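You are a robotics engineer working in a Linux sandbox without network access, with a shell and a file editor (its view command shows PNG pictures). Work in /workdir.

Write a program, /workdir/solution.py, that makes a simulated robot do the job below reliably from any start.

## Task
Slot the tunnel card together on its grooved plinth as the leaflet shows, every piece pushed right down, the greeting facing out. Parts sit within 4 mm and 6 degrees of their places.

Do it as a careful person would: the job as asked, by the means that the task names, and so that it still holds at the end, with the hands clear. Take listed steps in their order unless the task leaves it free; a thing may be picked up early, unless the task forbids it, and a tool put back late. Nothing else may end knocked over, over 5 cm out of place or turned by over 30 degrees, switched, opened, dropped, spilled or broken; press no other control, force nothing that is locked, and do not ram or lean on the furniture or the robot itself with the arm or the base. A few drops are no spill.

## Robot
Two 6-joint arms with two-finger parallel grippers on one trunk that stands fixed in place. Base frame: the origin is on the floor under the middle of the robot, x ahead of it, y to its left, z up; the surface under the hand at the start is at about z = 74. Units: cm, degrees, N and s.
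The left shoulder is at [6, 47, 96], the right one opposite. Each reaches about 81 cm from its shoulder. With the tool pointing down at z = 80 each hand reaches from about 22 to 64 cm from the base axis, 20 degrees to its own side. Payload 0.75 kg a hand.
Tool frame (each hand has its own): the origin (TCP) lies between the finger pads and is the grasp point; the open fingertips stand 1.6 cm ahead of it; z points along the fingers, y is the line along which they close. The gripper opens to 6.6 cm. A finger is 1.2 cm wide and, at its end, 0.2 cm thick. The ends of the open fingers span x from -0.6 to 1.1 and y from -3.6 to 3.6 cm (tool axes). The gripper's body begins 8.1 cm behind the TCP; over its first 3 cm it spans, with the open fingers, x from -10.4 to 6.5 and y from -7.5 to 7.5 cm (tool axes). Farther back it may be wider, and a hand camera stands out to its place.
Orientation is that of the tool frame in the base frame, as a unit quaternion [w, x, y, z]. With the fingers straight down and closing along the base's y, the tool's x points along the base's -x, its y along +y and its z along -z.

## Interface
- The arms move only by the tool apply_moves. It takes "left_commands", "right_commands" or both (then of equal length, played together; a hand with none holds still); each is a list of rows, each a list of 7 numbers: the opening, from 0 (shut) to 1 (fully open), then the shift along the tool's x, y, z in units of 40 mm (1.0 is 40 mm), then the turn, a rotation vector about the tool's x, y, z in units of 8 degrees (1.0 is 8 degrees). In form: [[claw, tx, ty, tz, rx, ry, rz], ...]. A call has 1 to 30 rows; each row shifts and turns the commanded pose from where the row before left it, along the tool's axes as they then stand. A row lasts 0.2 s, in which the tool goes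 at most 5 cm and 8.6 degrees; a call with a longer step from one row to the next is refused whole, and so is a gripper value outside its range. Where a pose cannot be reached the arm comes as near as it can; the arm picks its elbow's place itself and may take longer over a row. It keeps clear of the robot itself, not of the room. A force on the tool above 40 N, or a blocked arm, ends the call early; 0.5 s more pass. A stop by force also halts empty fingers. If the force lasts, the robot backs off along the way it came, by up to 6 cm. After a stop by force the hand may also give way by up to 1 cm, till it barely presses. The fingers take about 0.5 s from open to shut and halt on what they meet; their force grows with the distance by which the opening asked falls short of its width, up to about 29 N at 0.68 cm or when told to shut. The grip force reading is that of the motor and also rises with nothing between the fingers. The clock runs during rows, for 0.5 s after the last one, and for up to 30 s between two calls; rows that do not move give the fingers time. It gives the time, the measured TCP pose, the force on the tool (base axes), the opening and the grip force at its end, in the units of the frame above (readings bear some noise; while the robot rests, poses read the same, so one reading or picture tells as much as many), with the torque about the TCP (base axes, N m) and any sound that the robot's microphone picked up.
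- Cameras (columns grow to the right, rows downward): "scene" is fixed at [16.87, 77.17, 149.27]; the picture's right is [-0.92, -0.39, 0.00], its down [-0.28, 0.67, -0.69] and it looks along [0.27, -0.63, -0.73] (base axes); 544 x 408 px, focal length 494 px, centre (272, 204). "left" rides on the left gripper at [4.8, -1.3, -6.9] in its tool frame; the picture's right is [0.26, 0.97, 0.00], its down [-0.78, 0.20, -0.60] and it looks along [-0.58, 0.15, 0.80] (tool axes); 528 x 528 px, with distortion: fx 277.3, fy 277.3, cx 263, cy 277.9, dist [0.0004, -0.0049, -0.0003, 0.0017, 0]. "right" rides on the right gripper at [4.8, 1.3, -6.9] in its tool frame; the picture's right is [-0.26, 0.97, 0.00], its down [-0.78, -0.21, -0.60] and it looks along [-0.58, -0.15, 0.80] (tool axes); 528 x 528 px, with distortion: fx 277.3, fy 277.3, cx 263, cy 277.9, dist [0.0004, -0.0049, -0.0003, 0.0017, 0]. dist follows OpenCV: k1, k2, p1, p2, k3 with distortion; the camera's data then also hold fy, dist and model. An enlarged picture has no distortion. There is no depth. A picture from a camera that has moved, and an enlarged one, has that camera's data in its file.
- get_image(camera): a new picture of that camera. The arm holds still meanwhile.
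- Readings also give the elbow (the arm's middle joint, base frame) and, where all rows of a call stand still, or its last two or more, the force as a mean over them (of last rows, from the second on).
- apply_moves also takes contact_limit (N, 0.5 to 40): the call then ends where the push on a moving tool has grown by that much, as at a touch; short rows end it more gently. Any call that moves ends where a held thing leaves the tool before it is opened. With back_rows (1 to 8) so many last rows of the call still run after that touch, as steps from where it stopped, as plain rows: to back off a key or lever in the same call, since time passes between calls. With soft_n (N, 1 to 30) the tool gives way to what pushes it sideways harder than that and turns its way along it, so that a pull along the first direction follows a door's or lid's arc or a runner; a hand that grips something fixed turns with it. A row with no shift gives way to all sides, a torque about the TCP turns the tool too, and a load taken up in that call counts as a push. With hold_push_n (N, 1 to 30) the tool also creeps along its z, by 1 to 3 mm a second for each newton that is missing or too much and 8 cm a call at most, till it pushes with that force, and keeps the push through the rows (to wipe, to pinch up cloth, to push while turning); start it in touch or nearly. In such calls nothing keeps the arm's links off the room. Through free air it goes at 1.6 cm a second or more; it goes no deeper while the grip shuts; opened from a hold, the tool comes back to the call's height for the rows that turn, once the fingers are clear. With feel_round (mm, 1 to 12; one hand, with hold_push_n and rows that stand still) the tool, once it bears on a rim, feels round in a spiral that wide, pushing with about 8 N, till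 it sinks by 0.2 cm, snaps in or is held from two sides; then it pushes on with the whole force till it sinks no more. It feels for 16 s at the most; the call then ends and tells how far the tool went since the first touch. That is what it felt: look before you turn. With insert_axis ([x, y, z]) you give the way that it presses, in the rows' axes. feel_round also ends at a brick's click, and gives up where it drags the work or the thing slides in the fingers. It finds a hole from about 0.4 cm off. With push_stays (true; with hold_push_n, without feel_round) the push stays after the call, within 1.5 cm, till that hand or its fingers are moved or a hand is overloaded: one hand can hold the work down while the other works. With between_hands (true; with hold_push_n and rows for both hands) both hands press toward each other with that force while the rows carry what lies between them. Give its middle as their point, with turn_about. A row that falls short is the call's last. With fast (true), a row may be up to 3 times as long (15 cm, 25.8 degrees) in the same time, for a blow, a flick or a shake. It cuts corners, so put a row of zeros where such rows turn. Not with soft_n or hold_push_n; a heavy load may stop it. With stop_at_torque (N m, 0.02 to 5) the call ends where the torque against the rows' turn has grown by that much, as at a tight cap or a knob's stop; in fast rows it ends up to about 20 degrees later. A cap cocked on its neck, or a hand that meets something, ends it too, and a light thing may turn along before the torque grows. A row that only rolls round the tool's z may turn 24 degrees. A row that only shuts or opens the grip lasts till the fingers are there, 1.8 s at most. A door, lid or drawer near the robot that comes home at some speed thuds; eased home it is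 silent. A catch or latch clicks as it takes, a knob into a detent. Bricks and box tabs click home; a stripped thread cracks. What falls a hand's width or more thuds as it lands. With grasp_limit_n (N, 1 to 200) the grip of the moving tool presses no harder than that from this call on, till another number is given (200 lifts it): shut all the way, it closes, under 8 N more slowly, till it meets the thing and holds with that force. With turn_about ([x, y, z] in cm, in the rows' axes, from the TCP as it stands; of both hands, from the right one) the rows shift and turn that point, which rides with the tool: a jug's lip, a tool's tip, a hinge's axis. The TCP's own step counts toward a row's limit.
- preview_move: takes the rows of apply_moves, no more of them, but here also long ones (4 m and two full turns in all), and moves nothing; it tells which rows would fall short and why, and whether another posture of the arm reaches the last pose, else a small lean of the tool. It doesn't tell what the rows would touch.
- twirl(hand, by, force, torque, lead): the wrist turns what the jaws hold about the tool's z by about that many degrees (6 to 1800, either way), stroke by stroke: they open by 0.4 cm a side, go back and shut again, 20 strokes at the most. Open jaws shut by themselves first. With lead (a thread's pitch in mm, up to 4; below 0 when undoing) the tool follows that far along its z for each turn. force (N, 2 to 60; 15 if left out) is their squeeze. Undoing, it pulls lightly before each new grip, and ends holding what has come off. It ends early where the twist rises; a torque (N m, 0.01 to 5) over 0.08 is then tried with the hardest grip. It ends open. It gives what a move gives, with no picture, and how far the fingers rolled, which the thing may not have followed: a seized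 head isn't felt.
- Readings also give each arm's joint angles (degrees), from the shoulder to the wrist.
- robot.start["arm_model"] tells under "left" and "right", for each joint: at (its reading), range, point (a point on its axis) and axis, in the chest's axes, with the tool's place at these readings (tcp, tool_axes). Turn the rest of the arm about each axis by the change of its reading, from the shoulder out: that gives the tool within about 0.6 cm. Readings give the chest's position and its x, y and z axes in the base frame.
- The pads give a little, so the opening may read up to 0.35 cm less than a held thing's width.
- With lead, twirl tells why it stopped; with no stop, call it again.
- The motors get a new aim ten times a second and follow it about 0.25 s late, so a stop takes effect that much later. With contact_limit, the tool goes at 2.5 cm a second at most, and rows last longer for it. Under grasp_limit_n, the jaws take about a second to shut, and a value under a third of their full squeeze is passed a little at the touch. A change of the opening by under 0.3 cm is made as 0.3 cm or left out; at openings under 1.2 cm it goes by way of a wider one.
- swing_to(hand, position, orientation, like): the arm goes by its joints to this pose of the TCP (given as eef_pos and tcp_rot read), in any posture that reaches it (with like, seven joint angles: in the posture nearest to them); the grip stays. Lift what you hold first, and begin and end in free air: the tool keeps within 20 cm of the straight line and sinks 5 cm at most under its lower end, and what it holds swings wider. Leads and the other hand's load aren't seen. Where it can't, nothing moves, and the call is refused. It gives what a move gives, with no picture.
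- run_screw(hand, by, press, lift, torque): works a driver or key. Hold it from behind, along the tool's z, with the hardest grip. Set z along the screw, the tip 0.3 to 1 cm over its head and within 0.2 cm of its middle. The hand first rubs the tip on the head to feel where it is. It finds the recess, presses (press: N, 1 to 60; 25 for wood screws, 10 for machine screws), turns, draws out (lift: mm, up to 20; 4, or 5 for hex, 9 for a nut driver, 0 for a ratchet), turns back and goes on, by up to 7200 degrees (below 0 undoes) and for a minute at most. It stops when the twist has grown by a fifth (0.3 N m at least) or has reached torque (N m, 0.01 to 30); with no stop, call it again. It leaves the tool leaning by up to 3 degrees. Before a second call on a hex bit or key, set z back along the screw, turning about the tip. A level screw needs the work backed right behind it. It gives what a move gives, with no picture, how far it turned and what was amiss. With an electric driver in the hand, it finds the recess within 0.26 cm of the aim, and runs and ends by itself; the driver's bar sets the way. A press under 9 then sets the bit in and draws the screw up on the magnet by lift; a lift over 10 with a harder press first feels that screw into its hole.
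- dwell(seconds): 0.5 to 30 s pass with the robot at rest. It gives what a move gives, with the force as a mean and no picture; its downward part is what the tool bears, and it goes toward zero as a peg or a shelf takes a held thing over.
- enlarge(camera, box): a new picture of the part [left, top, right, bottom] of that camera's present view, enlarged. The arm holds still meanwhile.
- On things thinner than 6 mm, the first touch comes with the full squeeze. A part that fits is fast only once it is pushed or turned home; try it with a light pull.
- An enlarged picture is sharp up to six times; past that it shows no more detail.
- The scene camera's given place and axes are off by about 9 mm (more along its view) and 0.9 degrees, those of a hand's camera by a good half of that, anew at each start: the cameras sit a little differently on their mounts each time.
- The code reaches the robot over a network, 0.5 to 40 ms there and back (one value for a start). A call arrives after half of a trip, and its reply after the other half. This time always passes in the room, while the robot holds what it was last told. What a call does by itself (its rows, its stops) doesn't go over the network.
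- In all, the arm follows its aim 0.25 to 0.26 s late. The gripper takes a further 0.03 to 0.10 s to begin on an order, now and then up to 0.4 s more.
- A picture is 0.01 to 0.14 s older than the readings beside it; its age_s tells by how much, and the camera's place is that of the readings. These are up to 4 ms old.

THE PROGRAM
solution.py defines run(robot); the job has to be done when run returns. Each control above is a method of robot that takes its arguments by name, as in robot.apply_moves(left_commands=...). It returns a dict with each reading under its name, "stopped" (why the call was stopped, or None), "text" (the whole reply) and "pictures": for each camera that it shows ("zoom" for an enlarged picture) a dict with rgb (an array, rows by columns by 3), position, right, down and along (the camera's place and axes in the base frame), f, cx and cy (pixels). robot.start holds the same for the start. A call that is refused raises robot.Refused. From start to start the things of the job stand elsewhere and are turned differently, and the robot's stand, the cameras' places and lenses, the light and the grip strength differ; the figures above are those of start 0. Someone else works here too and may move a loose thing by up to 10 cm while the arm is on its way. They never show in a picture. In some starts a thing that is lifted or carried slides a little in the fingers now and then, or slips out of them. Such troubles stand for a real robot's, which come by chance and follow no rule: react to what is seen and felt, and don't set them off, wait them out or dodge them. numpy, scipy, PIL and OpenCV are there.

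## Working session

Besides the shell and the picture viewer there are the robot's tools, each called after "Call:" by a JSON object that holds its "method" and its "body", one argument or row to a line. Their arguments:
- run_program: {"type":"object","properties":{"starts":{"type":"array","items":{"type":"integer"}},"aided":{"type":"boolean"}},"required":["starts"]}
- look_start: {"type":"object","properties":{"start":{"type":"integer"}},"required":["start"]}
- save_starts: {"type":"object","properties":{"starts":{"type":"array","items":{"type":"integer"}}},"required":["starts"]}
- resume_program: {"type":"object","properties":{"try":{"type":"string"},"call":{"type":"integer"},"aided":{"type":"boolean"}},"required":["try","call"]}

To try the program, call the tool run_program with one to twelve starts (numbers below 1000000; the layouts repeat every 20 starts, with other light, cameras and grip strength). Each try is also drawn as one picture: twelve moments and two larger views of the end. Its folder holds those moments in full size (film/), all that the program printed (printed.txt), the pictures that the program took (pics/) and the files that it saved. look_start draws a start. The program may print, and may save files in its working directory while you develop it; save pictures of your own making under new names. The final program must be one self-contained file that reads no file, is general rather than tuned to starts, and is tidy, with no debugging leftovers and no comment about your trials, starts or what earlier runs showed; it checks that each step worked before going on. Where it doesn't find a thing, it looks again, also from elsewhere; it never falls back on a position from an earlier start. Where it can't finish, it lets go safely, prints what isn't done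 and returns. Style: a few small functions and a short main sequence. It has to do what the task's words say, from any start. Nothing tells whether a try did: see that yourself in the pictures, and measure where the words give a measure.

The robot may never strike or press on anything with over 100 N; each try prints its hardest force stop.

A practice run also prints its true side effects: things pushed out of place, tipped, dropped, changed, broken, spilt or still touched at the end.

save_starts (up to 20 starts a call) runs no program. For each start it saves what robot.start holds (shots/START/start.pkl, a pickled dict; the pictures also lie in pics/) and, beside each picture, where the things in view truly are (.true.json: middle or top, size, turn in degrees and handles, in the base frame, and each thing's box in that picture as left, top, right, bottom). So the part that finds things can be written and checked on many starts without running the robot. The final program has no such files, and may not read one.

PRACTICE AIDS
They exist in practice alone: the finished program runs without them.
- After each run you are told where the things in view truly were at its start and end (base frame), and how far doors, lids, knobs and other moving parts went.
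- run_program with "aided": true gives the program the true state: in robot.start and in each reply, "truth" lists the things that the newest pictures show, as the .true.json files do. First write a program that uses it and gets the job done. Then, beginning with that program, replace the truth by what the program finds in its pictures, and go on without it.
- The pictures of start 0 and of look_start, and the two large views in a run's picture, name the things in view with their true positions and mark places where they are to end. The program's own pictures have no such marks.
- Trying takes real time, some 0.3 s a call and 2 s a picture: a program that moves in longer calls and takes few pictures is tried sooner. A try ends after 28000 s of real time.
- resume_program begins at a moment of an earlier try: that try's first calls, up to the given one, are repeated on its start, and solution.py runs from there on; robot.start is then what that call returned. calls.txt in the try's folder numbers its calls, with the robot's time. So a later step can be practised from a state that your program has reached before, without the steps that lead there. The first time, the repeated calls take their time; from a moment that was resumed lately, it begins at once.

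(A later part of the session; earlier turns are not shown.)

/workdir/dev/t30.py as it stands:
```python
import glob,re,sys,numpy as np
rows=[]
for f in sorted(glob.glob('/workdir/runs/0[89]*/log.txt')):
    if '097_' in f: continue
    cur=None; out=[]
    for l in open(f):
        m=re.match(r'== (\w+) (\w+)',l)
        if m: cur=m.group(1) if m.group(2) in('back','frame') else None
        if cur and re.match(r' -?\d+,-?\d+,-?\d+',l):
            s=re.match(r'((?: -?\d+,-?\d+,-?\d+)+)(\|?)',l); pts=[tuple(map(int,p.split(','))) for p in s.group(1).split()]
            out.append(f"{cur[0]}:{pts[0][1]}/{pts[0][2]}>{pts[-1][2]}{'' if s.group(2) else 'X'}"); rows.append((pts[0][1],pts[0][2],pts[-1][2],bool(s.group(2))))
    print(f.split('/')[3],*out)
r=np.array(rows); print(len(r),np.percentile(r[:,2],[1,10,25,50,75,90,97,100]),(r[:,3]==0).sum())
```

Call:
{"method": "run_program", "body": {
  "starts": [150,84,70,143],
  "aided": true
}}

```text
start 150: the program ran to its end; ended at 1323 s after 673 calls; force stops 0; side effects: none; picture: runs/101_start150/film.png
truly, at the start (base frame, cm): grooved plinth middle [45.2, 19.2, 76.3], turned -10.0 degrees; yellow back panel middle [51.5, 50.9, 80.7], turned -91.0 degrees; purple frame middle [40.1, -12.4, 80.7], turned -91.0 degrees; green frame middle [32.3, 51.4, 80.7], turned -91.0 degrees; pink frame middle [49.6, -12.7, 80.7], turned -91.0 degrees; white frame middle [41.7, 51.2, 80.7], turned -91.0 degrees; slotted strip middle [46.2, 36.0, 76.8], turned -91.0 degrees; slotted strip middle [36.7, 36.3, 76.8], turned -91.0 degrees; orange card butterfly middle [31.0, -9.4, 78.1], turned -91.0 degrees; blue card butterfly middle [31.3, 2.6, 78.1], turned -91.0 degrees; greeting plaque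 middle [43.3, 2.5, 76.9], turned -91.0 degrees; grey project board middle [40.7, 19.4, 75.1], turned -91.0 degrees; tunnel card leaflet middle [71.6, 13.6, 87.3], turned -93.0 degrees
truly, at the end (base frame, cm): grooved plinth middle [32.5, 15.8, 76.3], turned -89.0 degrees; yellow back panel middle [38.3, 15.9, 81.9], turned -89.0 degrees; purple frame middle [36.3, 15.9, 81.9], turned -89.0 degrees; green frame middle [34.4, 15.9, 81.9], turned -89.0 degrees; pink frame middle [32.3, 15.8, 81.9], turned -89.0 degrees; white frame middle [30.3, 15.8, 81.9], turned -89.0 degrees; slotted strip middle [34.4, 10.7, 87.3], turned 1.0 degrees; slotted strip middle [34.3, 21.0, 87.3], turned -179.0 degrees; orange card butterfly middle [28.3, 21.0, 79.3], turned -89.0 degrees; blue card butterfly middle [28.4, 10.5, 79.3], turned -90.0 degrees; greeting plaque middle [26.4, 15.6, 78.1], turned -89.0 degrees; grey project board middle [40.6, 19.3, 75.1], turned -92.0 degrees

yel 0.00 pur 0.03 gre 0.12 pin 0.00 whi 0.04 lef 0.09 rig 0.01 ora 0.10 blu 0.07 gre 0.14

start 84: the program ran to its end; ended at 1229 s after 619 calls; force stops 0; side effects: none; picture: runs/101_start84/film.png
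truly, at the start (base frame, cm): grooved plinth middle [46.8, 4.4, 76.3], turned -91.0 degrees; yellow back panel middle [56.4, 36.0, 80.7], turned -91.0 degrees; purple frame middle [45.4, -27.4, 80.7], turned -91.0 degrees; green frame middle [37.1, 36.4, 80.7], turned -91.0 degrees; pink frame middle [54.9, -27.6, 80.7], turned -91.0 degrees; white frame middle [46.6, 36.2, 80.7], turned -91.0 degrees; slotted strip middle [51.1, 21.1, 76.8], turned -91.0 degrees; slotted strip middle [41.6, 21.3, 76.8], turned -91.0 degrees; orange card butterfly middle [36.2, -24.4, 78.1], turned -91.0 degrees; blue card butterfly middle [36.5, -12.4, 78.1], turned -91.0 degrees; greeting plaque middle [48.5, -12.5, 76.9], turned -91.0 degrees; grey project board middle [45.8, 4.4, 75.1], turned -91.0 degrees; tunnel card leaflet middle [75.9, -1.7, 87.3], turned -91.0 degrees
truly, at the end (base frame, cm): grooved plinth middle [39.0, 2.2, 76.3], turned -93.0 degrees; yellow back panel middle [44.8, 2.0, 81.9], turned -92.0 degrees; purple frame middle [42.8, 2.1, 81.9], turned -92.0 degrees; green frame middle [40.8, 2.2, 81.9], turned -92.0 degrees; pink frame middle [38.8, 2.3, 81.9], turned -92.0 degrees; white frame middle [36.8, 2.3, 81.9], turned -92.0 degrees; slotted strip middle [40.5, -3.0, 87.3], turned -2.0 degrees; slotted strip middle [41.0, 7.4, 87.3], turned -2.0 degrees; orange card butterfly middle [35.0, 7.7, 79.3], turned -93.0 degrees; blue card butterfly middle [34.6, -2.8, 79.3], turned -93.0 degrees; greeting plaque middle [32.8, 2.5, 78.1], turned -92.0 degrees

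yel 0.10 pur 0.10 gre 0.09 pin 0.09 whi 0.02 lef 0.17 rig 0.04 ora 0.08 blu 0.10 gre 0.03

start 70: the program ran to its end; ended at 1386 s after 656 calls; force stops 1, the hardest at 40 N; side effects: none; picture: runs/101_start70/film.png
truly, at the start (base frame, cm): grooved plinth middle [45.2, 19.2, 76.3], turned -10.0 degrees; yellow back panel middle [51.5, 50.9, 80.7], turned -91.0 degrees; purple frame middle [40.1, -12.4, 80.7], turned -91.0 degrees; green frame middle [32.3, 51.4, 80.7], turned -91.0 degrees; pink frame middle [49.6, -12.7, 80.7], turned -91.0 degrees; white frame middle [41.7, 51.2, 80.7], turned -91.0 degrees; slotted strip middle [46.2, 36.0, 76.8], turned -91.0 degrees; slotted strip middle [36.7, 36.3, 76.8], turned -91.0 degrees; orange card butterfly middle [31.0, -9.4, 78.1], turned -91.0 degrees; blue card butterfly middle [31.3, 2.6, 78.1], turned -91.0 degrees; greeting plaque middle [43.3, 2.5, 76.9], turned -91.0 degrees; grey project board middle [40.7, 19.4, 75.1], turned -91.0 degrees; tunnel card leaflet middle [71.6, 13.6, 87.3], turned -93.0 degrees
truly, at the end (base frame, cm): grooved plinth middle [31.8, 18.1, 76.3], turned -93.0 degrees; yellow back panel middle [37.6, 17.7, 81.9], turned -93.0 degrees; purple frame middle [35.6, 17.8, 81.9], turned -93.0 degrees; green frame middle [33.6, 17.9, 81.9], turned -93.0 degrees; pink frame middle [31.6, 18.0, 81.9], turned -93.0 degrees; white frame middle [29.6, 18.1, 81.9], turned -93.0 degrees; slotted strip middle [33.9, 23.1, 87.3], turned -3.0 degrees; slotted strip middle [33.3, 12.7, 87.3], turned -3.0 degrees; orange card butterfly middle [27.9, 23.6, 79.3], turned -93.0 degrees; blue card butterfly middle [27.2, 13.0, 79.3], turned -93.0 degrees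; greeting plaque middle [25.6, 18.4, 78.1], turned -93.0 degrees; grey project board middle [38.8, 21.0, 75.1], turned -94.0 degrees
the plinth is not where it was.
the left arm was held up: stopped in row 8 (left hand): the force on the tool passed its limit at 40 N (the readings are from after the stop)
yel 0.10 pur 0.10 gre 0.11 pin 0.11 whi 0.12 lef 0.05 rig 0.18 ora 0.02 blu 0.13 t2 gre 0.03

start 143: the program ran to its end; ended at 1377 s after 660 calls; force stops 0; side effects: none; picture: runs/101_start143/film.png
truly, at the start (base frame, cm): grooved plinth middle [33.7, 16.6, 76.3], turned -5.0 degrees; yellow back panel middle [48.0, 50.3, 80.7], turned -90.0 degrees; purple frame middle [38.2, -13.3, 80.7], turned -90.0 degrees; green frame middle [28.7, 50.3, 80.7], turned -90.0 degrees; pink frame middle [47.7, -13.3, 80.7], turned -90.0 degrees; white frame middle [38.2, 50.3, 80.7], turned -90.0 degrees; slotted strip middle [43.0, 35.3, 76.8], turned -90.0 degrees; slotted strip middle [33.5, 35.3, 76.8], turned -90.0 degrees; orange card butterfly middle [29.0, -10.5, 78.1], turned -90.0 degrees; blue card butterfly middle [29.0, 1.5, 78.1], turned -90.0 degrees; greeting plaque middle [41.0, 1.7, 76.9], turned -90.0 degrees; grey project board middle [38.0, 18.5, 75.1], turned -90.0 degrees; tunnel card leaflet middle [64.0, 17.3, 87.3], turned -91.0 degrees
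truly, at the end (base frame, cm): grooved plinth middle [34.7, 15.1, 76.3], turned -87.0 degrees; yellow back panel middle [40.4, 15.3, 81.9], turned -87.0 degrees; purple frame middle [38.5, 15.3, 81.9], turned -87.0 degrees; green frame middle [36.5, 15.2, 81.9], turned -87.0 degrees; pink frame middle [34.4, 15.1, 81.9], turned -87.0 degrees; white frame middle [32.5, 15.0, 81.9], turned -87.0 degrees; slotted strip middle [36.2, 20.4, 87.3], turned 3.0 degrees; slotted strip middle [36.7, 10.0, 87.3], turned 3.0 degrees; orange card butterfly middle [30.2, 20.3, 79.3], turned -87.0 degrees; blue card butterfly middle [30.7, 9.7, 79.3], turned -87.0 degrees; greeting plaque middle [28.5, 14.8, 78.1], turned -87.0 degrees; grey project board middle [38.0, 18.5, 75.1], turned -90.0 degrees
the blue butterfly is not right down in its place.
yel 0.14 pur 0.01 gre 0.01 pin 0.10 whi 0.02 lef 0.08 rig 0.09 ora 0.13 blu 0.14 gre 0.03
```

```bash
cd /workdir; head -40 runs/101_start70/log.txt | cut -c1-400; echo; head -60 runs/101_start70/truth.txt | cut -c1-60 | head -40; cat src/i_push.py
```

```text
cal
61
[-0.02  0.08  0.04  0.01  0.04  0.01 -0.04  0.15 -0.44  1.66 -1.54 -1.14 -0.24 -0.04 -0.44  0.33 -0.02  0.09]
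[ 0.02 -0.08 -0.1  -0.07 -0.09 -0.01 -0.18 -0.18  0.28 -0.95 -0.4   1.55 -0.24 -0.1  -0.86 -0.3   0.1   0.2 ]
board [ 41.27  18.94 -91.91] 0.74
CHK 0.28 0.05 [-0.2  -0.42 -0.43] 
RAISED confirm_plinth < check_plinth < push_plinth < w < arrange < persist < run 72
Setback: the plinth is not where it was.
board [ 41.25  18.93 -91.94] 0.72
CHK 0.98 0.91 [ 0.   -0.03 -0.04] CHK 0.98 0.89 [-0.   -0.02 -0.03] push [-2.61 -4.26 68.54] 98
CHK 0.96 0.71 [-0.03  0.01 -0.03] CHK 0.95 0.63 [-0.02  0.01 -0.03] push [ 1.95 -5.37 44.27] 110
CHK 0.97 0.85 [ 0.01 -0.01 -0.03] CHK 0.98 0.86 [ 0.01 -0.01 -0.04] push [-1.18 -1.08 24.44] 122
CHK 0.97 0.84 [-0.01  0.04 -0.05] CHK 0.96 0.81 [-0.01  0.04 -0.05] push [ 1.11 -5.16  1.16] 137
CHK 0.99 0.91 [ 0.01 -0.   -0.06] CHK 0.99 0.91 [ 0.02 -0.01 -0.07] push [ 3.57 -5.98 -0.77] 149
board [ 41.27  18.93 -91.92] 0.74
CHECKPOINT yello 155

== yellow back panel waiting l-4.0/-45h 0.07 -1 0 155
L 0.79 [-0.05  0.04  0.01  0.1  -0.03 -0.11]
L 0.76 [-0.01  0.05  0.05 -0.19  0.03 -0.06]
settle [0.14 0.12 0.46] 3 [-0.04 -0.01  0.05]
settle [-0.17  0.07 -0.5 ] 3 [-0.01  0.02  0.  ]
closed [-0.01  0.03  0.02] 0.12 166
P 1.0 0.97 [-0.03  0.03 -0.05] P 0.99 0.9 [-0.01 -0.01  0.02] 0.82 0.83 0.83 d [ 0.04 -0.    0.01 -0.6  -0.33 -0.12] at [-0.28  7.96  0.16  7.34 -1.49 11.71] 173
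P 0.98 0.87 [ 0.    0.01 -0.03] 0.80 0.79 0.80 d [ 0.01  0.   -0.01 -0.07  0.06  0.03] at [-0.26  3.89  0.1   7.37 -0.75 11.85] 177
 21,1,-25 24,4,-24 24,-0,-11 23,-2,-1 26,-3,4 25,-2,9 25,-6,28 22,-16,39|1,-34,27|1,-49,23|-6,-62,20|-9,-70,16|-11,-78,2P 0.91 0.77 [-0.05 -0.08  0.05] 0.80 0.80 0.80 d [-0.02  0.03  0.01 -0.96 -0.09  0.08] at [-0.06  0.46  0.02 -1.   -0.17 -0.04] 196
|8,-119,-29CATCH True
P 0.98 0.87 [ 0.02  0.09 -0.41] 0.68 0.69 d [-0.03  0.02  0.01  0.18  0.04  0.02] INSPECT [-0.03  0.02  0.02 -0.03  0.03  0.01] seated 200
CHECKPOINT purpl 200

== purple frame waiting l-4.8/-45h 0.48 -1 0 200
L 0.98 [-0.01 -0.03 -0.02  0.13 -0.02  0.05]
L 0.65 [-0.   -0.02 -0.03  3.77 -0.05  0.01]
settle [ 0.1   0.36 -0.22] 1 [ 0.07  0.08 -0.07]
settle [ 0.04  0.05 -0.4 ] 1 [ 0.04  0.06 -0.04]
closed [-0.03  0.01  0.07] 0.12 210
P 0.98 0.89 [-0.11 -0.19 -0.23] 
RAISED play < travel < travel < bring < put_in < seat < seat 215
Setback: the left arm was held up: stopped in row 8 (left hand): the force on the tool passed its limit at 40 N (the readings are from after the stop); the commanded pose is now the measured one.
board [ 39.59  20.59 -94.31] 0.79

4 groove [45.2, 19.2, 76.3] -10.0 0; yellow [51.5, 50.9, 80.
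6 groove [45.2, 19.2, 76.3] -10.0 0; yellow [51.5, 50.9, 80.
8 groove [45.2, 19.2, 76.3] -10.0 0; yellow [51.5, 50.9, 80.
10 groove [45.2, 19.2, 76.3] -10.0 0; yellow [51.5, 50.9, 80
12 groove [45.2, 19.2, 76.3] -10.0 0; yellow [51.5, 50.9, 80
14 groove [45.2, 19.2, 76.3] -10.0 0; yellow [51.5, 50.9, 80
16 groove [45.2, 19.2, 76.3] -10.0 0; yellow [51.5, 50.9, 80
18 groove [45.2, 19.2, 76.3] -10.0 0; yellow [51.5, 50.9, 80
21 groove [45.2, 19.2, 76.3] -10.0 0; yellow [51.5, 50.9, 80
23 groove [45.2, 19.2, 76.3] -10.0 0; yellow [51.5, 50.9, 80
25 groove [45.2, 19.2, 76.3] -10.0 0; yellow [51.5, 50.9, 80
27 groove [45.2, 19.2, 76.3] -10.0 0; yellow [51.5, 50.9, 80
29 groove [45.2, 19.2, 76.3] -10.0 0; yellow [51.5, 50.9, 80
31 groove [45.2, 19.2, 76.3] -10.0 0; yellow [51.5, 50.9, 80
34 groove [45.2, 19.2, 76.3] -10.0 0; yellow [51.5, 50.9, 80
36 groove [45.2, 19.2, 76.3] -10.0 0; yellow [51.5, 50.9, 80
38 groove [45.2, 19.2, 76.3] -10.0 0; yellow [51.5, 50.9, 80
40 groove [45.2, 19.2, 76.3] -10.0 0; yellow [51.5, 50.9, 80
42 groove [45.2, 19.2, 76.3] -10.0 0; yellow [51.5, 50.9, 80
44 groove [45.2, 19.2, 76.3] -10.0 0; yellow [51.5, 50.9, 80
46 groove [45.2, 19.2, 76.3] -10.0 0; yellow [51.5, 50.9, 80
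48 groove [45.2, 19.2, 76.3] -10.0 0; yellow [51.5, 50.9, 80
51 groove [45.2, 19.2, 76.3] -10.0 0; yellow [51.5, 50.9, 80
53 groove [45.2, 19.2, 76.3] -10.0 0; yellow [51.5, 50.9, 80
55 groove [45.2, 19.2, 76.3] -10.0 0; yellow [51.5, 50.9, 80
57 groove [45.2, 19.2, 76.3] -10.0 0; yellow [51.5, 50.9, 80
59 groove [45.2, 19.2, 76.3] -10.0 0; yellow [51.5, 50.9, 80
63 groove [45.2, 19.2, 76.3] -10.0 0; yellow [51.5, 50.9, 80
65 groove [45.2, 19.2, 76.3] -10.0 0; yellow [51.5, 50.9, 80
68 groove [45.2, 19.2, 76.3] -10.0 0; yellow [51.5, 50.9, 80
72 groove [39.0, 21.9, 76.3] -10.0 0; yellow [51.5, 50.9, 80
77 groove [39.0, 21.9, 76.3] -10.0 0; yellow [51.5, 50.9, 80
78 groove [39.0, 21.9, 76.3] -10.0 0; yellow [51.5, 50.9, 80
80 groove [39.0, 21.9, 76.3] -10.0 0; yellow [51.5, 50.9, 80
83 groove [39.0, 21.9, 76.3] -10.0 0; yellow [51.5, 50.9, 80
88 groove [39.0, 21.9, 76.3] -10.0 0; yellow [51.5, 50.9, 80
94 groove [39.0, 21.9, 76.3] -10.0 0; yellow [51.5, 50.9, 80
98 groove [36.5, 22.1, 76.3] -23.0 0; yellow [51.5, 50.9, 80
103 groove [36.5, 22.1, 76.3] -23.0 0; yellow [51.5, 50.9, 8
106 groove [36.5, 22.1, 76.3] -23.0 0; yellow [51.5, 50.9, 8


# ---------------------------------------------------------------- pushing the plinth round to face the robot

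GYRATION, PUSH_HEIGHT, NEAREST_PLINTH = 10.6, PLINTH_TOP - 1.0, 33.3


def list_pushes():
    """Pushes with a fingertip, as complex numbers in the plinth's frame: place, normal, force and length."""
    return np.array([(1j ** quarter * complex(across * Plinth.half[quarter % 2], -Plinth.half[1 - quarter % 2]),
                      1j ** (quarter + 1), 1j ** (quarter + 1) * np.exp(1j * slant), length)
                     for quarter, across, slant, length in itertools.product(
                         range(4), (-0.8, -0.4, 0, 0.4, 0.8), (-0.3, 0, 0.3), (0.8, 1.7, 3.2, 5.5))]).T


def pushed(place, facing, pushes, share=1.0):
    """Where a share of each push takes a plinth that slides on its corners."""
    point, _, force, length = pushes
    angle = (point.conj() * force).imag / GYRATION ** 2 * length.real * share
    return place + facing * force * length * share * np.exp(0.5j * angle), facing * np.exp(1j * angle)


def astray(cell, place):
    """How far a place on the board is from the plinth's best one: at the front, between the arms.
    Nearer to the robot counts for less, as long as that leaves the hands room before its stand."""
    nearest = NEAREST_PLINTH - cell.board[0, 3]
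    off = place - complex(np.clip(cell.board[1, 3], -2, 3.5), np.clip(nearest + 1.5, -5.5, -1.5))
    return np.hypot(off.real, np.max([off.imag, -0.5 * off.imag, 2.5 * (nearest - place.imag)], axis=0))


def rank_pushes(cell):
    """The pushes that bring the plinth toward its best place, best first.
    Each is judged with the best one after it, of those that have not been turned down."""
    on_board, pushes = inv(cell.board) @ cell.plinth, list_pushes()
    posts = np.array([complex(x + k * KINDS[cut].foot, y) for cut, x, y in HOLDERS for k in (-1, -0.5, 0, 0.5, 1)])
    posts = posts[abs(posts.real) < 20]

    def cost(place, facing):
        finger = place + facing * (pushes[0] - pushes[1])
        total = 9 * np.clip(2.3 - abs(finger[..., None] - posts).min(-1), 0, None)
        for share in (0.5, 1.0):
            there, turned = pushed(place, facing, pushes, share)
            seen = (posts - there[..., None]) / turned[..., None]
            gap = np.maximum(abs(seen.real) - Plinth.half[0], abs(seen.imag) - Plinth.half[1]).min(-1)
            total = total + 3 * np.clip(1.5 - gap, 0, None) + 3 * np.clip(abs(there.imag + 1) - 6.5, 0, None)
        return total, abs(np.angle(turned, deg=True)) / 4 + 0.7 * astray(cell, there), there, turned

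    start = np.array(complex(*on_board[:2, 3])), np.exp(1j * np.radians(heading(on_board)))
    risk, rest, places, facings = cost(*start)
    later = np.add(*cost(places[:, None], facings[:, None])[:2])
    for _ in pushes.T:
        best = np.argmin(risk + 0.25 * rest + np.minimum(later.min(1) + 0.5, rest))
        yield pushes[:, best]
        risk[best] = later[:, best] = np.inf


def push_poses(cell, push, tilt, bearing):
    """The tool's way for a push, with the hand leaning by tilt toward bearing; and the plinth's poses."""
    tool = turn("z", bearing + 180) @ turn("y", -tilt) @ DOWN @ shift(z=-TIP)
    tips = np.vstack([np.linspace(f.corners[:4], f.corners[4:8], 12).reshape(-1, 3) for f in Arm.fingers(tool, 0)])
    tips = tips[tips[:, 2] < PLINTH_TOP - PUSH_HEIGHT]
    way, plinths = [], []
    for share, gap in ((0, 1.0), (0, 0), (0.25, 0), (0.5, 0), (0.75, 0), (1, 0), (1, 0.8)):
        place, facing = pushed(0, 1, push, share)
        plinths.append(cell.plinth @ shift(place.real, place.imag) @ turn("z", np.angle(facing, deg=True)))
        normal = plinths[-1][:3, :3] @ (push[1].real, push[1].imag, 0)
        point = apply(plinths[-1], (push[0].real, push[0].imag, 0)) - normal * (gap + (tips @ normal).max())
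        if tool[:3, 2] @ normal < -0.25:
            return None
        way.append(shift(*point[:2], PUSH_HEIGHT) @ tool)
    return way, plinths


def plan_push(cell):
    """The best push that an arm can make with room to spare: the arm and its way."""
    standing = np.vstack([NO_POINTS, *(apply(piece.seat, piece.kind.skin) for piece in cell.placed())])
    fixed = cell.fixtures(["plinth", *(piece.name for piece in cell.placed())])
    arms = sorted((arm for arm in cell.arms if not arm.load), key=lambda arm: arm.sign * cell.plinth[1, 3])
    for push in rank_pushes(cell):
        for tilt, bearing in itertools.product((15, 30, 45, 55, 0), range(60, 301, 30)):
            way, plinths = push_poses(cell, push, tilt, bearing) or ([], [])
            for arm in arms if way else []:
                poses = [shift(z=5) @ way[0], *way, shift(z=5) @ way[-1]]
                if all(arm.slack(q := arm.joints_for(T)) > 4
                       and cell.rooms(arm, q, np.vstack([fixed, apply(P, standing)]), opening=0).min() > 0.8
                       for T, P in zip(poses, [plinths[0], *plinths, plinths[-1]])):
                    return arm, poses, plinths[-1]
    raise Trouble("the plinth cannot be pushed")


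def track_plinth(view, shape, guess, blockers=()):
    """Fits the plinth to a view, from a guess that is off by a centimetre or two."""
    rough = fit([view], shape, guess, (0.9, 0.9, 0.15, 0.3, 0.3, 5), blockers)
    return fit([view], shape, rough.pose, (0.2, 0.2, 0.15, 0.3, 0.3, 1), blockers)


def confirm_plinth(cell, view, blockers):
    """The plinth's pose in a view that may show only a part of it, near the place where it was."""
    shape = Plinth(cell.placed())
    found = fit([view], shape, cell.plinth, (0.4, 0.4, 0.1, 0.2, 0.2, 1.5), blockers)
    if found.least < 0.5:
        found = max(found, track_plinth(view, shape, cell.plinth, blockers), key=lambda f: f.share + f.least)
    if found.least < 0.25 or found.share + found.least < 0.8:
        raise Trouble("the plinth is not where it was")
    return level(found.pose, found.pose[2, 3])


def refind_plinth(cell, view, shape):
    """Searches a view for the plinth, all round the place where it was."""
    if not cell.placed():
        return detect_plinth(view, cell.plinth[:3, 3], 14, shape, (0.5, 0.5, 0.15, 0.3, 0.3, 2))
    steps = np.arange(-10, 11, 2.5)
    return max((track_plinth(view, shape, cell.plinth @ shift(x, y) @ turn("z", angle))
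                for x, y, angle in itertools.product(steps, steps, (0, -16, 16))), key=lambda f: f.share + f.least)


def locate_plinth(cell, arm):
    """Measures the plinth's pose; searches for it if it is not where it was."""
    shape = Plinth(cell.placed())
    for bearing, elevation in ((15, 62), (-15, 50), (45, 70), (0, 40)):
        cell.watch(arm, patch(cell.plinth[:3, 3], 10, 10), bearing * arm.sign, elevation, 30)
        found = track_plinth(arm.look(apply(cell.plinth, shape.body.corners), 3.0), shape, cell.plinth)
        if found.least < SURE:
            found = refind_plinth(cell, arm.look(), shape)
        if found.least > SURE:
            cell.plinth = level(found.pose, PLINTH_TOP)
            return
    if cell.placed():
        raise Trouble("the plinth is lost from sight")
    cell.plinth = search_plinth(cell, arm)


def check_plinth(cell, watcher):
    corners = apply(cell.plinth, BARE_PLINTH.body.corners)
    seen = confirm_plinth(cell, watcher.look(corners, 3.0), cell.blockers(watcher, ["plinth"]))
    if norm(apply(seen, BARE_PLINTH.body.corners) - corners, axis=1).max() > 0.9:
        raise Trouble("the plinth has moved")


def push_plinth(cell):
    """Makes one push. As the finger comes near, the other camera makes sure that the plinth is still there."""
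    arm, poses, expected = plan_push(cell)
    watcher = cell.other(arm)
    cell.park(arm)
    cell.watch(watcher, patch(cell.plinth[:3, 3], 10, 10), 50 * watcher.sign, 50, 34,
               coming=[body for T in poses[::2] for body in arm.bodies(arm.joints_for(T), 0)])
    cell.travel(arm, arm.joints_for(poses[0]), 0)
    check_plinth(cell, watcher)
    arm.move(poses[1])
    arm.settle(poses[1], poses[2], tolerance=0.3)
    check_plinth(cell, watcher)
    arm.move(*poses[2:], step=0.8)
    cell.plinth = expected
    cell.park(watcher)
    locate_plinth(cell, arm)
    if norm(cell.plinth[:2, 3] - expected[:2, 3]) > 3:
        cell.park(arm)
        survey(cell)


def arrange(cell):
    """Finds the plinth and the board, and pushes the plinth to the board's front, between the arms,
    till it faces the robot. The leeway is wide with pieces on the plinth, and it grows with each push."""
    locate_plinth(cell, next(arm for arm in cell.arms if not arm.load))
    survey(cell)
    for pushes in range(12 if cell.placed() else 45):
        on_board, leeway = inv(cell.board) @ cell.plinth, (2.3 if cell.placed() else 0.9) + pushes / 25
        if abs(heading(on_board)) < 4 * leeway and astray(cell, complex(*on_board[:2, 3])) < 1.5 * leeway:
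            return survey(cell) if pushes else None
        push_plinth(cell)
    if not cell.placed():
        raise Trouble("the plinth would not face the robot")
```

```bash
cd /workdir; cat src/h_survey.py src/f_cell.py; python3 dev/t30.py | tail -6 ; sed -i 's#runs/0\[89\]\*/log#runs/1[0-9][0-9]_*/log#' dev/t30.py; python3 dev/t30.py | tail -6
```

```text
# ---------------------------------------------------------------- finding the board and telling the pieces apart

def holder_pattern(scale):
    """Where the board is tan from above, against the rings round the holders."""
    x, y = np.meshgrid(*[(np.arange(2 * h * scale) + 0.5) / scale - h for h in (44, 24)])
    tops, rings = (sum((abs(x - a) < KINDS[cut].foot + 0.72 + more) & (abs(y - b) < 0.92 + more)
                       for cut, a, b in HOLDERS) for more in (0, 1.5))
    return ((1.4 * tops - 0.4 * rings) / tops.sum()).astype(np.float32)


def match_board(views, middle):
    """The pose of the board, by its holders, near a middle; and how well they match."""
    scale, slack = 4, 16
    near = shift(*middle, BOARD_TOP + HOLDER_HEIGHT) @ turn("z", -90)
    plans = np.log(np.array([view.plan(near, (44 + slack, 24 + slack), scale) for view in views]) + 6)
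    red, green, blue = np.nan_to_num(plans).transpose(3, 0, 1, 2)
    tan = ((red - blue > 0.5) & (green - blue > red - green) & (red - green > 0.15)).max(0).astype(np.float32)
    pattern, hits = holder_pattern(scale), []
    for angle in np.arange(-12, 12.1, 0.5):
        spin = cv2.getRotationMatrix2D((44 * scale - 0.5, 24 * scale - 0.5), -angle, 1)
        score = cv2.matchTemplate(tan, cv2.warpAffine(pattern, spin, pattern.shape[::-1]), cv2.TM_CCORR)
        _, value, _, place = cv2.minMaxLoc(score)
        hits.append((value, angle, place))
    _, angle, place = max(hits)
    board = near @ shift(*(np.array(place) / scale - slack), -HOLDER_HEIGHT) @ turn("z", angle)
    holders = Group([(KINDS[cut].holder, shift(x, y)) for cut, x, y in HOLDERS])
    for spread in (0.6, 0.2):
        cards = [KINDS[cut].body.at(board @ shift(x, y + 0.3) @ UPRIGHT) for cut, x, y in HOLDERS]
        found = fit(views, holders, board, (spread, spread, 0.1, 0.1, 0.1, spread), cards)
        board = level(found.pose, BOARD_TOP)
    return board, found.share


def tints(view, points, blockers):
    """The colours of those points that the view shows, as log ratios of red and blue to green."""
    shown = view.sees(points, blockers)
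    red, green, blue = np.log(view.colours(view.pixels(points)[None])[0][shown] + 6).T
    return np.c_[red - green, blue - green]


def name_pieces(views, board):
    """The pieces in the leaflet's order, told apart by cut and colour; none if one is hidden."""
    holders = [board @ shift(x, y) for _, x, y in HOLDERS]
    cards = [KINDS[cut].body.at(T @ UPRIGHT) for (cut, _, _), T in zip(HOLDERS, holders)]
    ground = apply(board, patch((0, 0, 0), *(BOARD_HALF - 1.5), 20))
    greys = [np.median(tints(view, ground, cards), axis=0) for view in views]
    costs = []
    for (cut, _, _), T, card in zip(HOLDERS, holders, cards):
        face, others = apply(T @ UPRIGHT, KINDS[cut].face), [c for c in cards if c is not card]
        seen = np.vstack([tints(view, face, others) - grey for view, grey in zip(views, greys)
                          if apply(inv(T), view.camera[:3, 3])[1] < -5] or [np.zeros((0, 2))])
        if len(seen) < len(face) / 3:
            return []
        costs.append([norm(seen.mean(0) - colour) ** 2 + 99 * (cut != c) for c, colour, _ in PIECES.values()])
    _, order = linear_sum_assignment(np.transpose(costs))
    return [Piece(name, shift(*HOLDERS[k][1:])) for name, k in zip(PIECES, order)]


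def survey(cell):
    """Finds the board, and the first time the pieces on it, with more views as long as something is missing."""
    views, (x, y) = [], (cell.plinth if cell.board is None else cell.board)[:2, 3]
    for bearing, elevation in ((0, 52), (25, 60), (-25, 50), (0, 42)):
        for arm in cell.arms:
            cell.watch(arm, patch((x, y - 25 * arm.sign, PLINTH_TOP + 2), 14, 16), bearing * arm.sign, elevation, 38)
            views.append(arm.look())
            cell.park(arm)
        board, match = match_board(views, (x, y))
        pieces = (cell.pieces or name_pieces(views, board)) if match > 0.35 else []
        if pieces:
            cell.board, cell.pieces = board, pieces
            for piece in pieces:
                piece.holder = board @ piece.berth
                piece.pose = piece.holder @ UPRIGHT
            return
    raise Trouble("the board with its pieces was not found")


# ---------------------------------------------------------------- the work place

BOARD_TOP, PLINTH_TOP = 75.1, 77.5
TRUNK_FRONT, SHOULDER_RADIUS, ARM_GAP = -7.0, 10.0, 3.0
HOME = np.array([25.0, -15, 95, 0, 95, 25])
OPEN, SIGHT = 6.0, 20.0
BARE_PLINTH, NO_POINTS = Plinth(), np.zeros((0, 3))


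def from_stand(bodies):
    x, _, z = np.vstack([body.corners for body in bodies]).T
    return min(np.maximum(x - STAND_FRONT, z - STAND_TOP).min(), *(body.distance(STAND_EDGE) for body in bodies))


def joint_steps(*stops):
    return [q for a, b in zip(stops, stops[1:]) for q in np.linspace(a, b, 1 + int(abs(b - a).max() / 4 + 0.99))[1:]]


def grow_way(start, goal, free, rng):
    """Grows trees of free joint poses from both ends till they meet; gives the stops on the way, or None."""
    weights, trees = np.array([3, 2.5, 2, 1, 1.2, 0.5]), ([[start]], [[goal]])

    def nearest(tree, q):
        return tree[np.argmin(norm(([way[-1] for way in tree] - q) * weights, axis=1))]

    def joined(a, b):
        return all(map(free, joint_steps(a, b)))

    for count in range(3000):
        mine, theirs = trees[count % 2], trees[1 - count % 2]
        aim = rng.normal(rng.choice([start, goal, HOME]), rng.uniform(10, 50) / weights)
        way = nearest(mine, aim)
        q = way[-1] + (aim - way[-1]) * min(1, 30 / norm((aim - way[-1]) * weights))
        if joined(way[-1], q):
            mine.append(way + [q])
            if joined(q, nearest(theirs, q)[-1]):
                stops = (mine[-1] + nearest(theirs, q)[::-1])[::-1 if count % 2 else 1]
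                for k in reversed(range(1, len(stops) - 1)):
                    if joined(stops[k - 1], stops[k + 1]):
                        del stops[k]
                return stops
    return None


class Cell:
    """The arms and what is known of the things round them."""

    def __init__(self, robot):
        self.robot = robot
        self.arms = [Arm(robot, "left"), Arm(robot, "right")]
        self.plinth = self.board = None
        self.last_moved = self.arms[0]
        self.pieces = []
        self.rng, self.variation = np.random.default_rng(1), np.zeros(3)

    def other(self, arm):
        return self.arms[arm is self.arms[0]]

    def bearer(self, piece):
        return next((arm for arm in self.arms if arm.load is piece), None)

    def placed(self):
        return [piece for piece in self.pieces if piece.state in ("standing", "seated")]

    def things(self, without=()):
        """The shapes and poses of what stands on the board, but for the ones named."""
        things = {} if self.plinth is None else {"plinth": (BARE_PLINTH, self.plinth)}
        for piece in self.pieces:
            things[piece.name + " holder"] = piece.kind.holder, piece.holder
            if piece.state != "held":
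                things[piece.name] = piece.kind, piece.pose if piece.state == "waiting" else self.plinth @ piece.seat
        return [thing for name, thing in things.items() if name not in without]

    def blockers(self, arm, without=()):
        """What may hide things from an arm's camera, besides its fingers."""
        other = self.other(arm)
        bodies = other.bodies(other.joints, other.width, laden=False)
        return bodies + [shape.body.at(T) for shape, T in self.things(without)]

    def fixtures(self, without=()):
        """Points on what stands on the board and on the leaflet behind it."""
        along, up = (grid.ravel() for grid in np.meshgrid(np.arange(-40, 41, 4), np.arange(0, 28, 4)))
        board = shift(44, 0, BOARD_TOP) @ turn("z", -90) if self.board is None else self.board
        return np.vstack([apply(board, np.c_[along, BOARD_HALF[1] + 3 + up / 4, up]),
                          *(apply(T, shape.skin) for shape, T in self.things(without))])

    def neighbour(self, arm):
        """Points on the other arm."""
        other = self.other(arm)
        return np.vstack([body.cloud() for body in other.bodies(other.joints, other.opening)])

    def rooms(self, arm, q, points, neighbour=NO_POINTS, opening=None, laden=True):
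        """How much room an arm has: from board, trunk, shoulder and stand, then part by part
        from some points, and beyond the gap that it has to keep from points of its neighbour.
        The robot guards its stand by its readings, so there the hand also counts as it is read."""
        opening = arm.opening if opening is None else opening
        bodies = arm.bodies(q, opening, laden)
        floor = BOARD_TOP + (0 if self.pieces else KINDS["panel"].height + 2)
        corners = np.vstack([body.corners for body in bodies])
        from_shoulder = norm(np.clip(corners - arm.shoulder, (-99, -99, 0), 99), axis=1)
        return np.array([corners[:, 2].min() - floor, corners[:, 0].min() - TRUNK_FRONT,
                         from_shoulder.min() - SHOULDER_RADIUS, from_stand(bodies),
                         from_stand(arm.hand(arm.forward(q), opening)) + 0.4,
                         *(body.distance(points) for body in bodies),
                         *(body.distance(neighbour) - ARM_GAP for body in bodies)])

    def route(self, arm, goal):
        """Joint aims to the joints goal: the direct way if it is clear, else higher up or round about.
        Where an end is tight, the way has to gain room as it leaves it."""
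        around, start = (self.fixtures(), self.neighbour(arm)), arm.aim
        ends = [(q, self.rooms(arm, q, *around) - 0.2) for q in (start, goal)]

        def raised(q, height):
            return arm.joints_for(shift(z=height) @ arm.tool_at(q))

        def free(q):
            needed = np.minimum(*(rooms + 0.03 * abs(q - end).max() for end, rooms in ends)).clip(max=1.8)
            return arm.slack(q) > -4 and np.all(self.rooms(arm, q, *around) > needed)

        for a, b in ((0, 0), (6, 0), (0, 6), (6, 6), (13, 13)):
            aims = joint_steps(start, raised(start, a), raised(goal, b), goal)
            if all(map(free, aims[::-1])):
                return aims
        stops = grow_way(start, goal, free, self.rng)
        if stops is None:
            raise Trouble(f"no clear way for the {arm.side} arm")
        return joint_steps(*stops)

    def travel(self, arm, goal, opening):
        """Goes to the joints goal. Empty fingers close to the opening at the start, or open to it at the end."""
        opening = 0 if arm.load else opening
        arm.opening = min(arm.opening, opening)
        self.last_moved = arm
        arm.play(self.route(arm, goal) + [goal], rest=3, opening=opening)
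        arm.learn_sag()

    def park(self, arm):
        if abs(arm.aim - HOME).max() > 1:
            self.travel(arm, HOME, OPEN)

    def sighting(self, arm, target, bearing, elevation, distance, roll):
        """The joints that point the camera at a target."""
        camera = (shift(*target) @ turn("z", bearing - 90) @ turn("x", -90 - elevation) @ shift(z=-distance)
                  @ turn("z", roll) @ turn("x", -SIGHT))
        return arm.joints_for(camera @ inv(arm.mount))

    def watch(self, arm, points, bearing, elevation, distance, blockers=(), coming=()):
        """Brings the camera to where it sees these points past the blockers, from as near the wished
        direction as may be. coming are the bodies of the other arm at places where it is going to be."""
        target, options = (points.min(0) + points.max(0)) / 2, []
        wish = self.variation + (bearing, elevation, distance)
        for *change, roll in itertools.product((0, -15, 15, -30, 30, -50, 50, -75, 75), (0, -10, 10, 20, 30),
                                               (0, -4, 4, 9), range(0, 360, 30)):
            q = self.sighting(arm, target, *(wish + change), roll)
            if arm.slack(q) > 5:
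                options.append((norm(np.divide(change, (150, 80, 30))) + abs(q - arm.aim).max() / 1200, q))
        around = self.fixtures(), np.vstack([self.neighbour(arm), *(body.cloud() for body in coming)])
        best = np.inf, None
        for cost, q in sorted(options, key=lambda option: option[0]):
            if cost > best[0]:
                break
            view = View(arm.lens, arm.camera_at(q), q, [STAND, *arm.fingers(arm.tool_at(q), OPEN)])
            cost += 1.5 * (1 - view.sees(points, [*blockers, *coming]).mean())
            if cost < best[0] and self.rooms(arm, q, *around, OPEN).min() > 2:
                best = cost, q
        if best[1] is None:
            raise Trouble(f"no place from which the {arm.side} camera sees {target.round()}")
        self.travel(arm, best[1], OPEN)
096_start150 y:2/-19>97 p:-13/-3>55 g:6/-45>138 p:3/-27>130X p:-10/-7>20 w:8/-34>120
096_start151 y:6/-32>24 p:4/-31>93 g:-4/-21>46 p:3/-29>89 w:0/-14>21
096_start156 y:0/-30>50 p:-7/-26>38 g:1/-19>42 p:3/-28>55 w:1/-19>29
098_start150
099_start150
169 [  1.04  19.    29.    49.    66.    86.2  129.96 138.  ] 6
100_start150
101_start143 y:9/-28>36 p:5/-19>41 g:-2/-5>28 p:1/4>28 p:3/-9>27 w:0/-5>26
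101_start150 y:16/-17>131X y:7/-1>26 p:-4/-12>7 g:7/-5>101 p:-15/-3>10 w:9/-20>142X w:9/-2>60
101_start70 y:1/-25>39 p:0/-12>51 g:7/-16>37 p:8/-8>21 w:21/-25>35
101_start84 y:-9/-19>22 p:10/-24>83 g:-22/2>2 p:14/-22>129X p:9/-15>37 w:-2/-17>20
24 [  3.15  13.    25.    35.5   53.25 120.6  134.41 142.  ] 3
```

```bash
cd /workdir; grep -h -E "^ -?[0-9]+,-?[0-9]+,-?[0-9]+" runs/101_start150/log.txt runs/101_start84/log.txt runs/101_start70/log.txt runs/101_start143/log.txt| sed 's/P [01]\..*//' | cut -c1-260
```

```text
 25,16,-17 26,12,-11 26,11,-7 25,8,8 25,5,19 25,6,17 26,5,28 25,5,37 22,4,44 19,4,51 20,3,62 19,3,68 21,2,80 20,2,84 20,1,97 21,-2,99 23,-2,112 26,-0,109 27,-2,123 27,-2,131CATCH False
 31,7,-1 31,8,-2 29,3,15 23,-19,26|16,-34,22|11,-54,18|-0,-69,15|-7,-68,9|-13,-74,11
 -18,-4,-12 -21,-3,-9 -9,-19,5 -7,-21,7|-7,-16,-2|-6,-33,-8|-1,-37,0|3,-37,4|10,-42,6
 25,7,-5 25,6,6 24,4,10 22,4,18 22,3,22 26,6,16 26,4,27 27,2,38 28,-0,59 29,-2,67 28,-2,67 27,-3,81 10,-22,101|12,-30,48|11,-51,38|-14,-65,17|-13,-73,6|-16,-70,3
 -19,-15,-3 -19,-24,10|5,-42,-5|5,-59,-1|4,-64,3|0,-70,4|8,-77,4
 27,9,-20 27,8,-14 28,6,-6 26,6,-3 25,6,-3 26,3,17 26,1,25 25,1,30 24,-1,42 27,-2,55 26,-2,63 26,-5,77 27,-7,81 31,-4,86 30,-5,102 34,-4,108 32,-0,107 36,0,114 34,1,120 34,-1,142CATCH False
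 23,9,-2 25,8,3 24,3,8 28,3,11 27,-2,34 28,-1,35 29,-2,41 24,-18,60|15,-21,37|-1,-30,13|-3,-47,8|-8,-56,9|-18,-65,7
 27,3,-38 2,2,-34 19,-1,-25 8,-3,2 9,-19,11|6,-23,12|10,-38,6|2,-51,7|-7,-53,10|-11,-59,7
 -18,0,-23 -6,-7,-13 -3,-41,-11|6,-40,-8|11,-83,-12|14,-101,-6|19,-109,-2|18,-117,-2
 6,7,-31 1,5,-25 2,7,-20 -0,5,-12 -3,5,-6 -2,2,4 -19,-55,26|-21,-71,25|-7,-91,26|-6,-102,26|8,-108,24|13,-104,14
 13,-9,-19 13,-10,-12 12,-12,-6 14,-11,-5 15,-12,2 1,-30,22|9,-24,9|-2,-38,5|3,-49,3|-7,-60,-3|-4,-58,-4
 -18,10,-24 -17,8,-9 -16,6,-1 -15,3,11 -15,4,9 -14,3,18 -16,3,27 -14,0,36 -13,-0,46 -12,-1,54 -11,-1,60 8,-25,83|4,-27,34|-0,-45,31|1,-56,32|3,-60,22|16,-81,10
 6,-22,2|5,-26,0|-2,-44,2|-6,-57,-0|-6,-62,2|-13,-67,-3
 -22,14,-22 -24,12,-3 -25,10,7 -24,10,12 -25,11,5 -24,7,26 -24,7,28 -22,6,27 -24,6,35 -21,5,40 -19,6,47 -20,3,66 -18,3,72 -18,3,72 -18,3,84 -19,4,81 -21,3,96 -19,3,107 -19,5,105 -18,4,118 -18,4,129CATCH False
 -16,9,-15 -18,5,1 -19,7,0 -17,3,11 -19,2,17 -20,1,28 -13,-5,33 -5,-12,37|-1,-34,24|8,-46,24|4,-79,22|14,-75,18|13,-81,16
 16,-2,-17 15,-7,-1 15,-8,6 18,-9,13 9,-21,20|19,-20,7|1,-38,-2|-4,-58,2|-6,-50,-3|-9,-53,-6
 18,-2,-32 14,-5,-28 14,-27,-9|9,-45,-7|-5,-49,-7|-4,-67,-7|-5,-67,-9|-11,-71,-10
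 -33,7,-37 -20,5,-36 -26,3,-29 -27,7,-19 -26,5,-5 7,-56,17|7,-44,12|20,-100,23|24,-115,19|24,-115,13|14,-115,9
 -35,-1,-8 -19,5,-12 -1,-13,4|-1,-16,3|12,-32,5|11,-60,2|14,-56,1|17,-63,-0
 21,1,-25 24,4,-24 24,-0,-11 23,-2,-1 26,-3,4 25,-2,9 25,-6,28 22,-16,39|1,-34,27|1,-49,23|-6,-62,20|-9,-70,16|-11,-78,2
 25,-0,-12 26,-2,-5 29,1,6 30,-0,9 31,-4,28 31,-3,28 19,-24,51|-2,-35,34|-1,-61,22|-0,-81,20|-11,-79,19|-9,-89,7
 30,7,-16 35,7,-9 33,4,1 36,3,4 34,-1,18 37,-2,28 21,-21,37|6,-31,32|2,-57,28|-7,-61,23|-11,-66,18|-14,-74,19
 -40,8,-8 -40,5,0 -42,1,13 -44,-7,21|-7,-25,8|-6,-38,7|-3,-45,3|3,-50,12|11,-56,14
 30,21,-25 36,17,-10 37,15,-9 40,15,-6 42,12,5 42,11,15 43,10,21 46,9,26 45,-2,35|38,-4,8|-4,-51,22|-20,-61,14|-23,-79,10|-12,-76,7
 8,7,-42 16,3,-36 14,1,-30 17,-5,-27 19,-5,-14 21,-5,-5 15,-11,6 8,-17,27 15,-13,27 17,-8,36 12,-14,42 8,-19,65CATCH False
 24,4,-38 13,1,-25 11,1,-20 13,-15,-3|15,-31,-4|0,-48,-2|-9,-54,3|-14,-61,3|-17,-74,2
 -26,5,-24 -26,5,-20 -18,2,-10 -25,3,-4 -1,-52,5|10,-56,3|21,-99,5|19,-116,6|14,-117,5|15,-115,5
 8,14,-34 8,15,-31 6,15,-30 4,14,-25 4,13,-22 8,12,-18 2,12,-11 -2,7,-2 -43,-79,30|-42,-99,31|-26,-114,35|-19,-117,28|-8,-116,23|10,-108,23
 26,9,-28 28,3,-12 32,4,-10 30,0,6 30,-2,14 31,-0,16 21,-24,36|7,-32,18|1,-56,1|1,-68,4|-8,-47,3|-10,-47,-7
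 -25,5,-19 -27,4,-14 -28,0,3 -25,0,7 -25,-2,16 -22,-2,25 -24,-7,30 -7,-25,41|-18,-10,20|-4,-24,13|4,-27,19|3,-41,11|5,-42,13
 20,-2,-5 23,-1,-6 24,-8,6 26,-7,6 14,-22,28|-2,-21,14|7,-46,12|0,-55,10|-12,-36,-4|-12,-47,-10
 -35,1,4 -34,-7,24 -25,-19,33 -24,-18,28|-15,-17,14|-7,-17,13|-4,-27,12|-1,-26,16|5,-27,13
 -24,3,-9 -22,-2,9 -28,-1,12 -27,-4,22 -14,-18,27|-4,-19,14|-3,-23,15|-4,-49,14|3,-48,15|8,-55,10
 37,0,-5 37,-3,5 29,-10,24 31,-15,26|11,-23,5|6,-38,2|-12,-29,-13|-15,-35,-11|-14,-38,-13
 13,-2,-34 18,10,-24 12,-1,-23 14,-13,-5|5,-37,-5|2,-42,-10|-1,-42,-5|-17,-36,-9|-20,-53,-9
 -29,0,-36 -21,1,-23 -14,4,-25 -13,-0,-4 -25,-3,9 -2,-35,16|2,-29,19|15,-92,15|19,-118,21|18,-119,20|14,-118,16
 -11,-1,-38 -14,-3,-22 -14,-29,-5|2,-38,-12|-9,-63,-12|4,-67,-11|9,-68,-13|11,-68,-11
```

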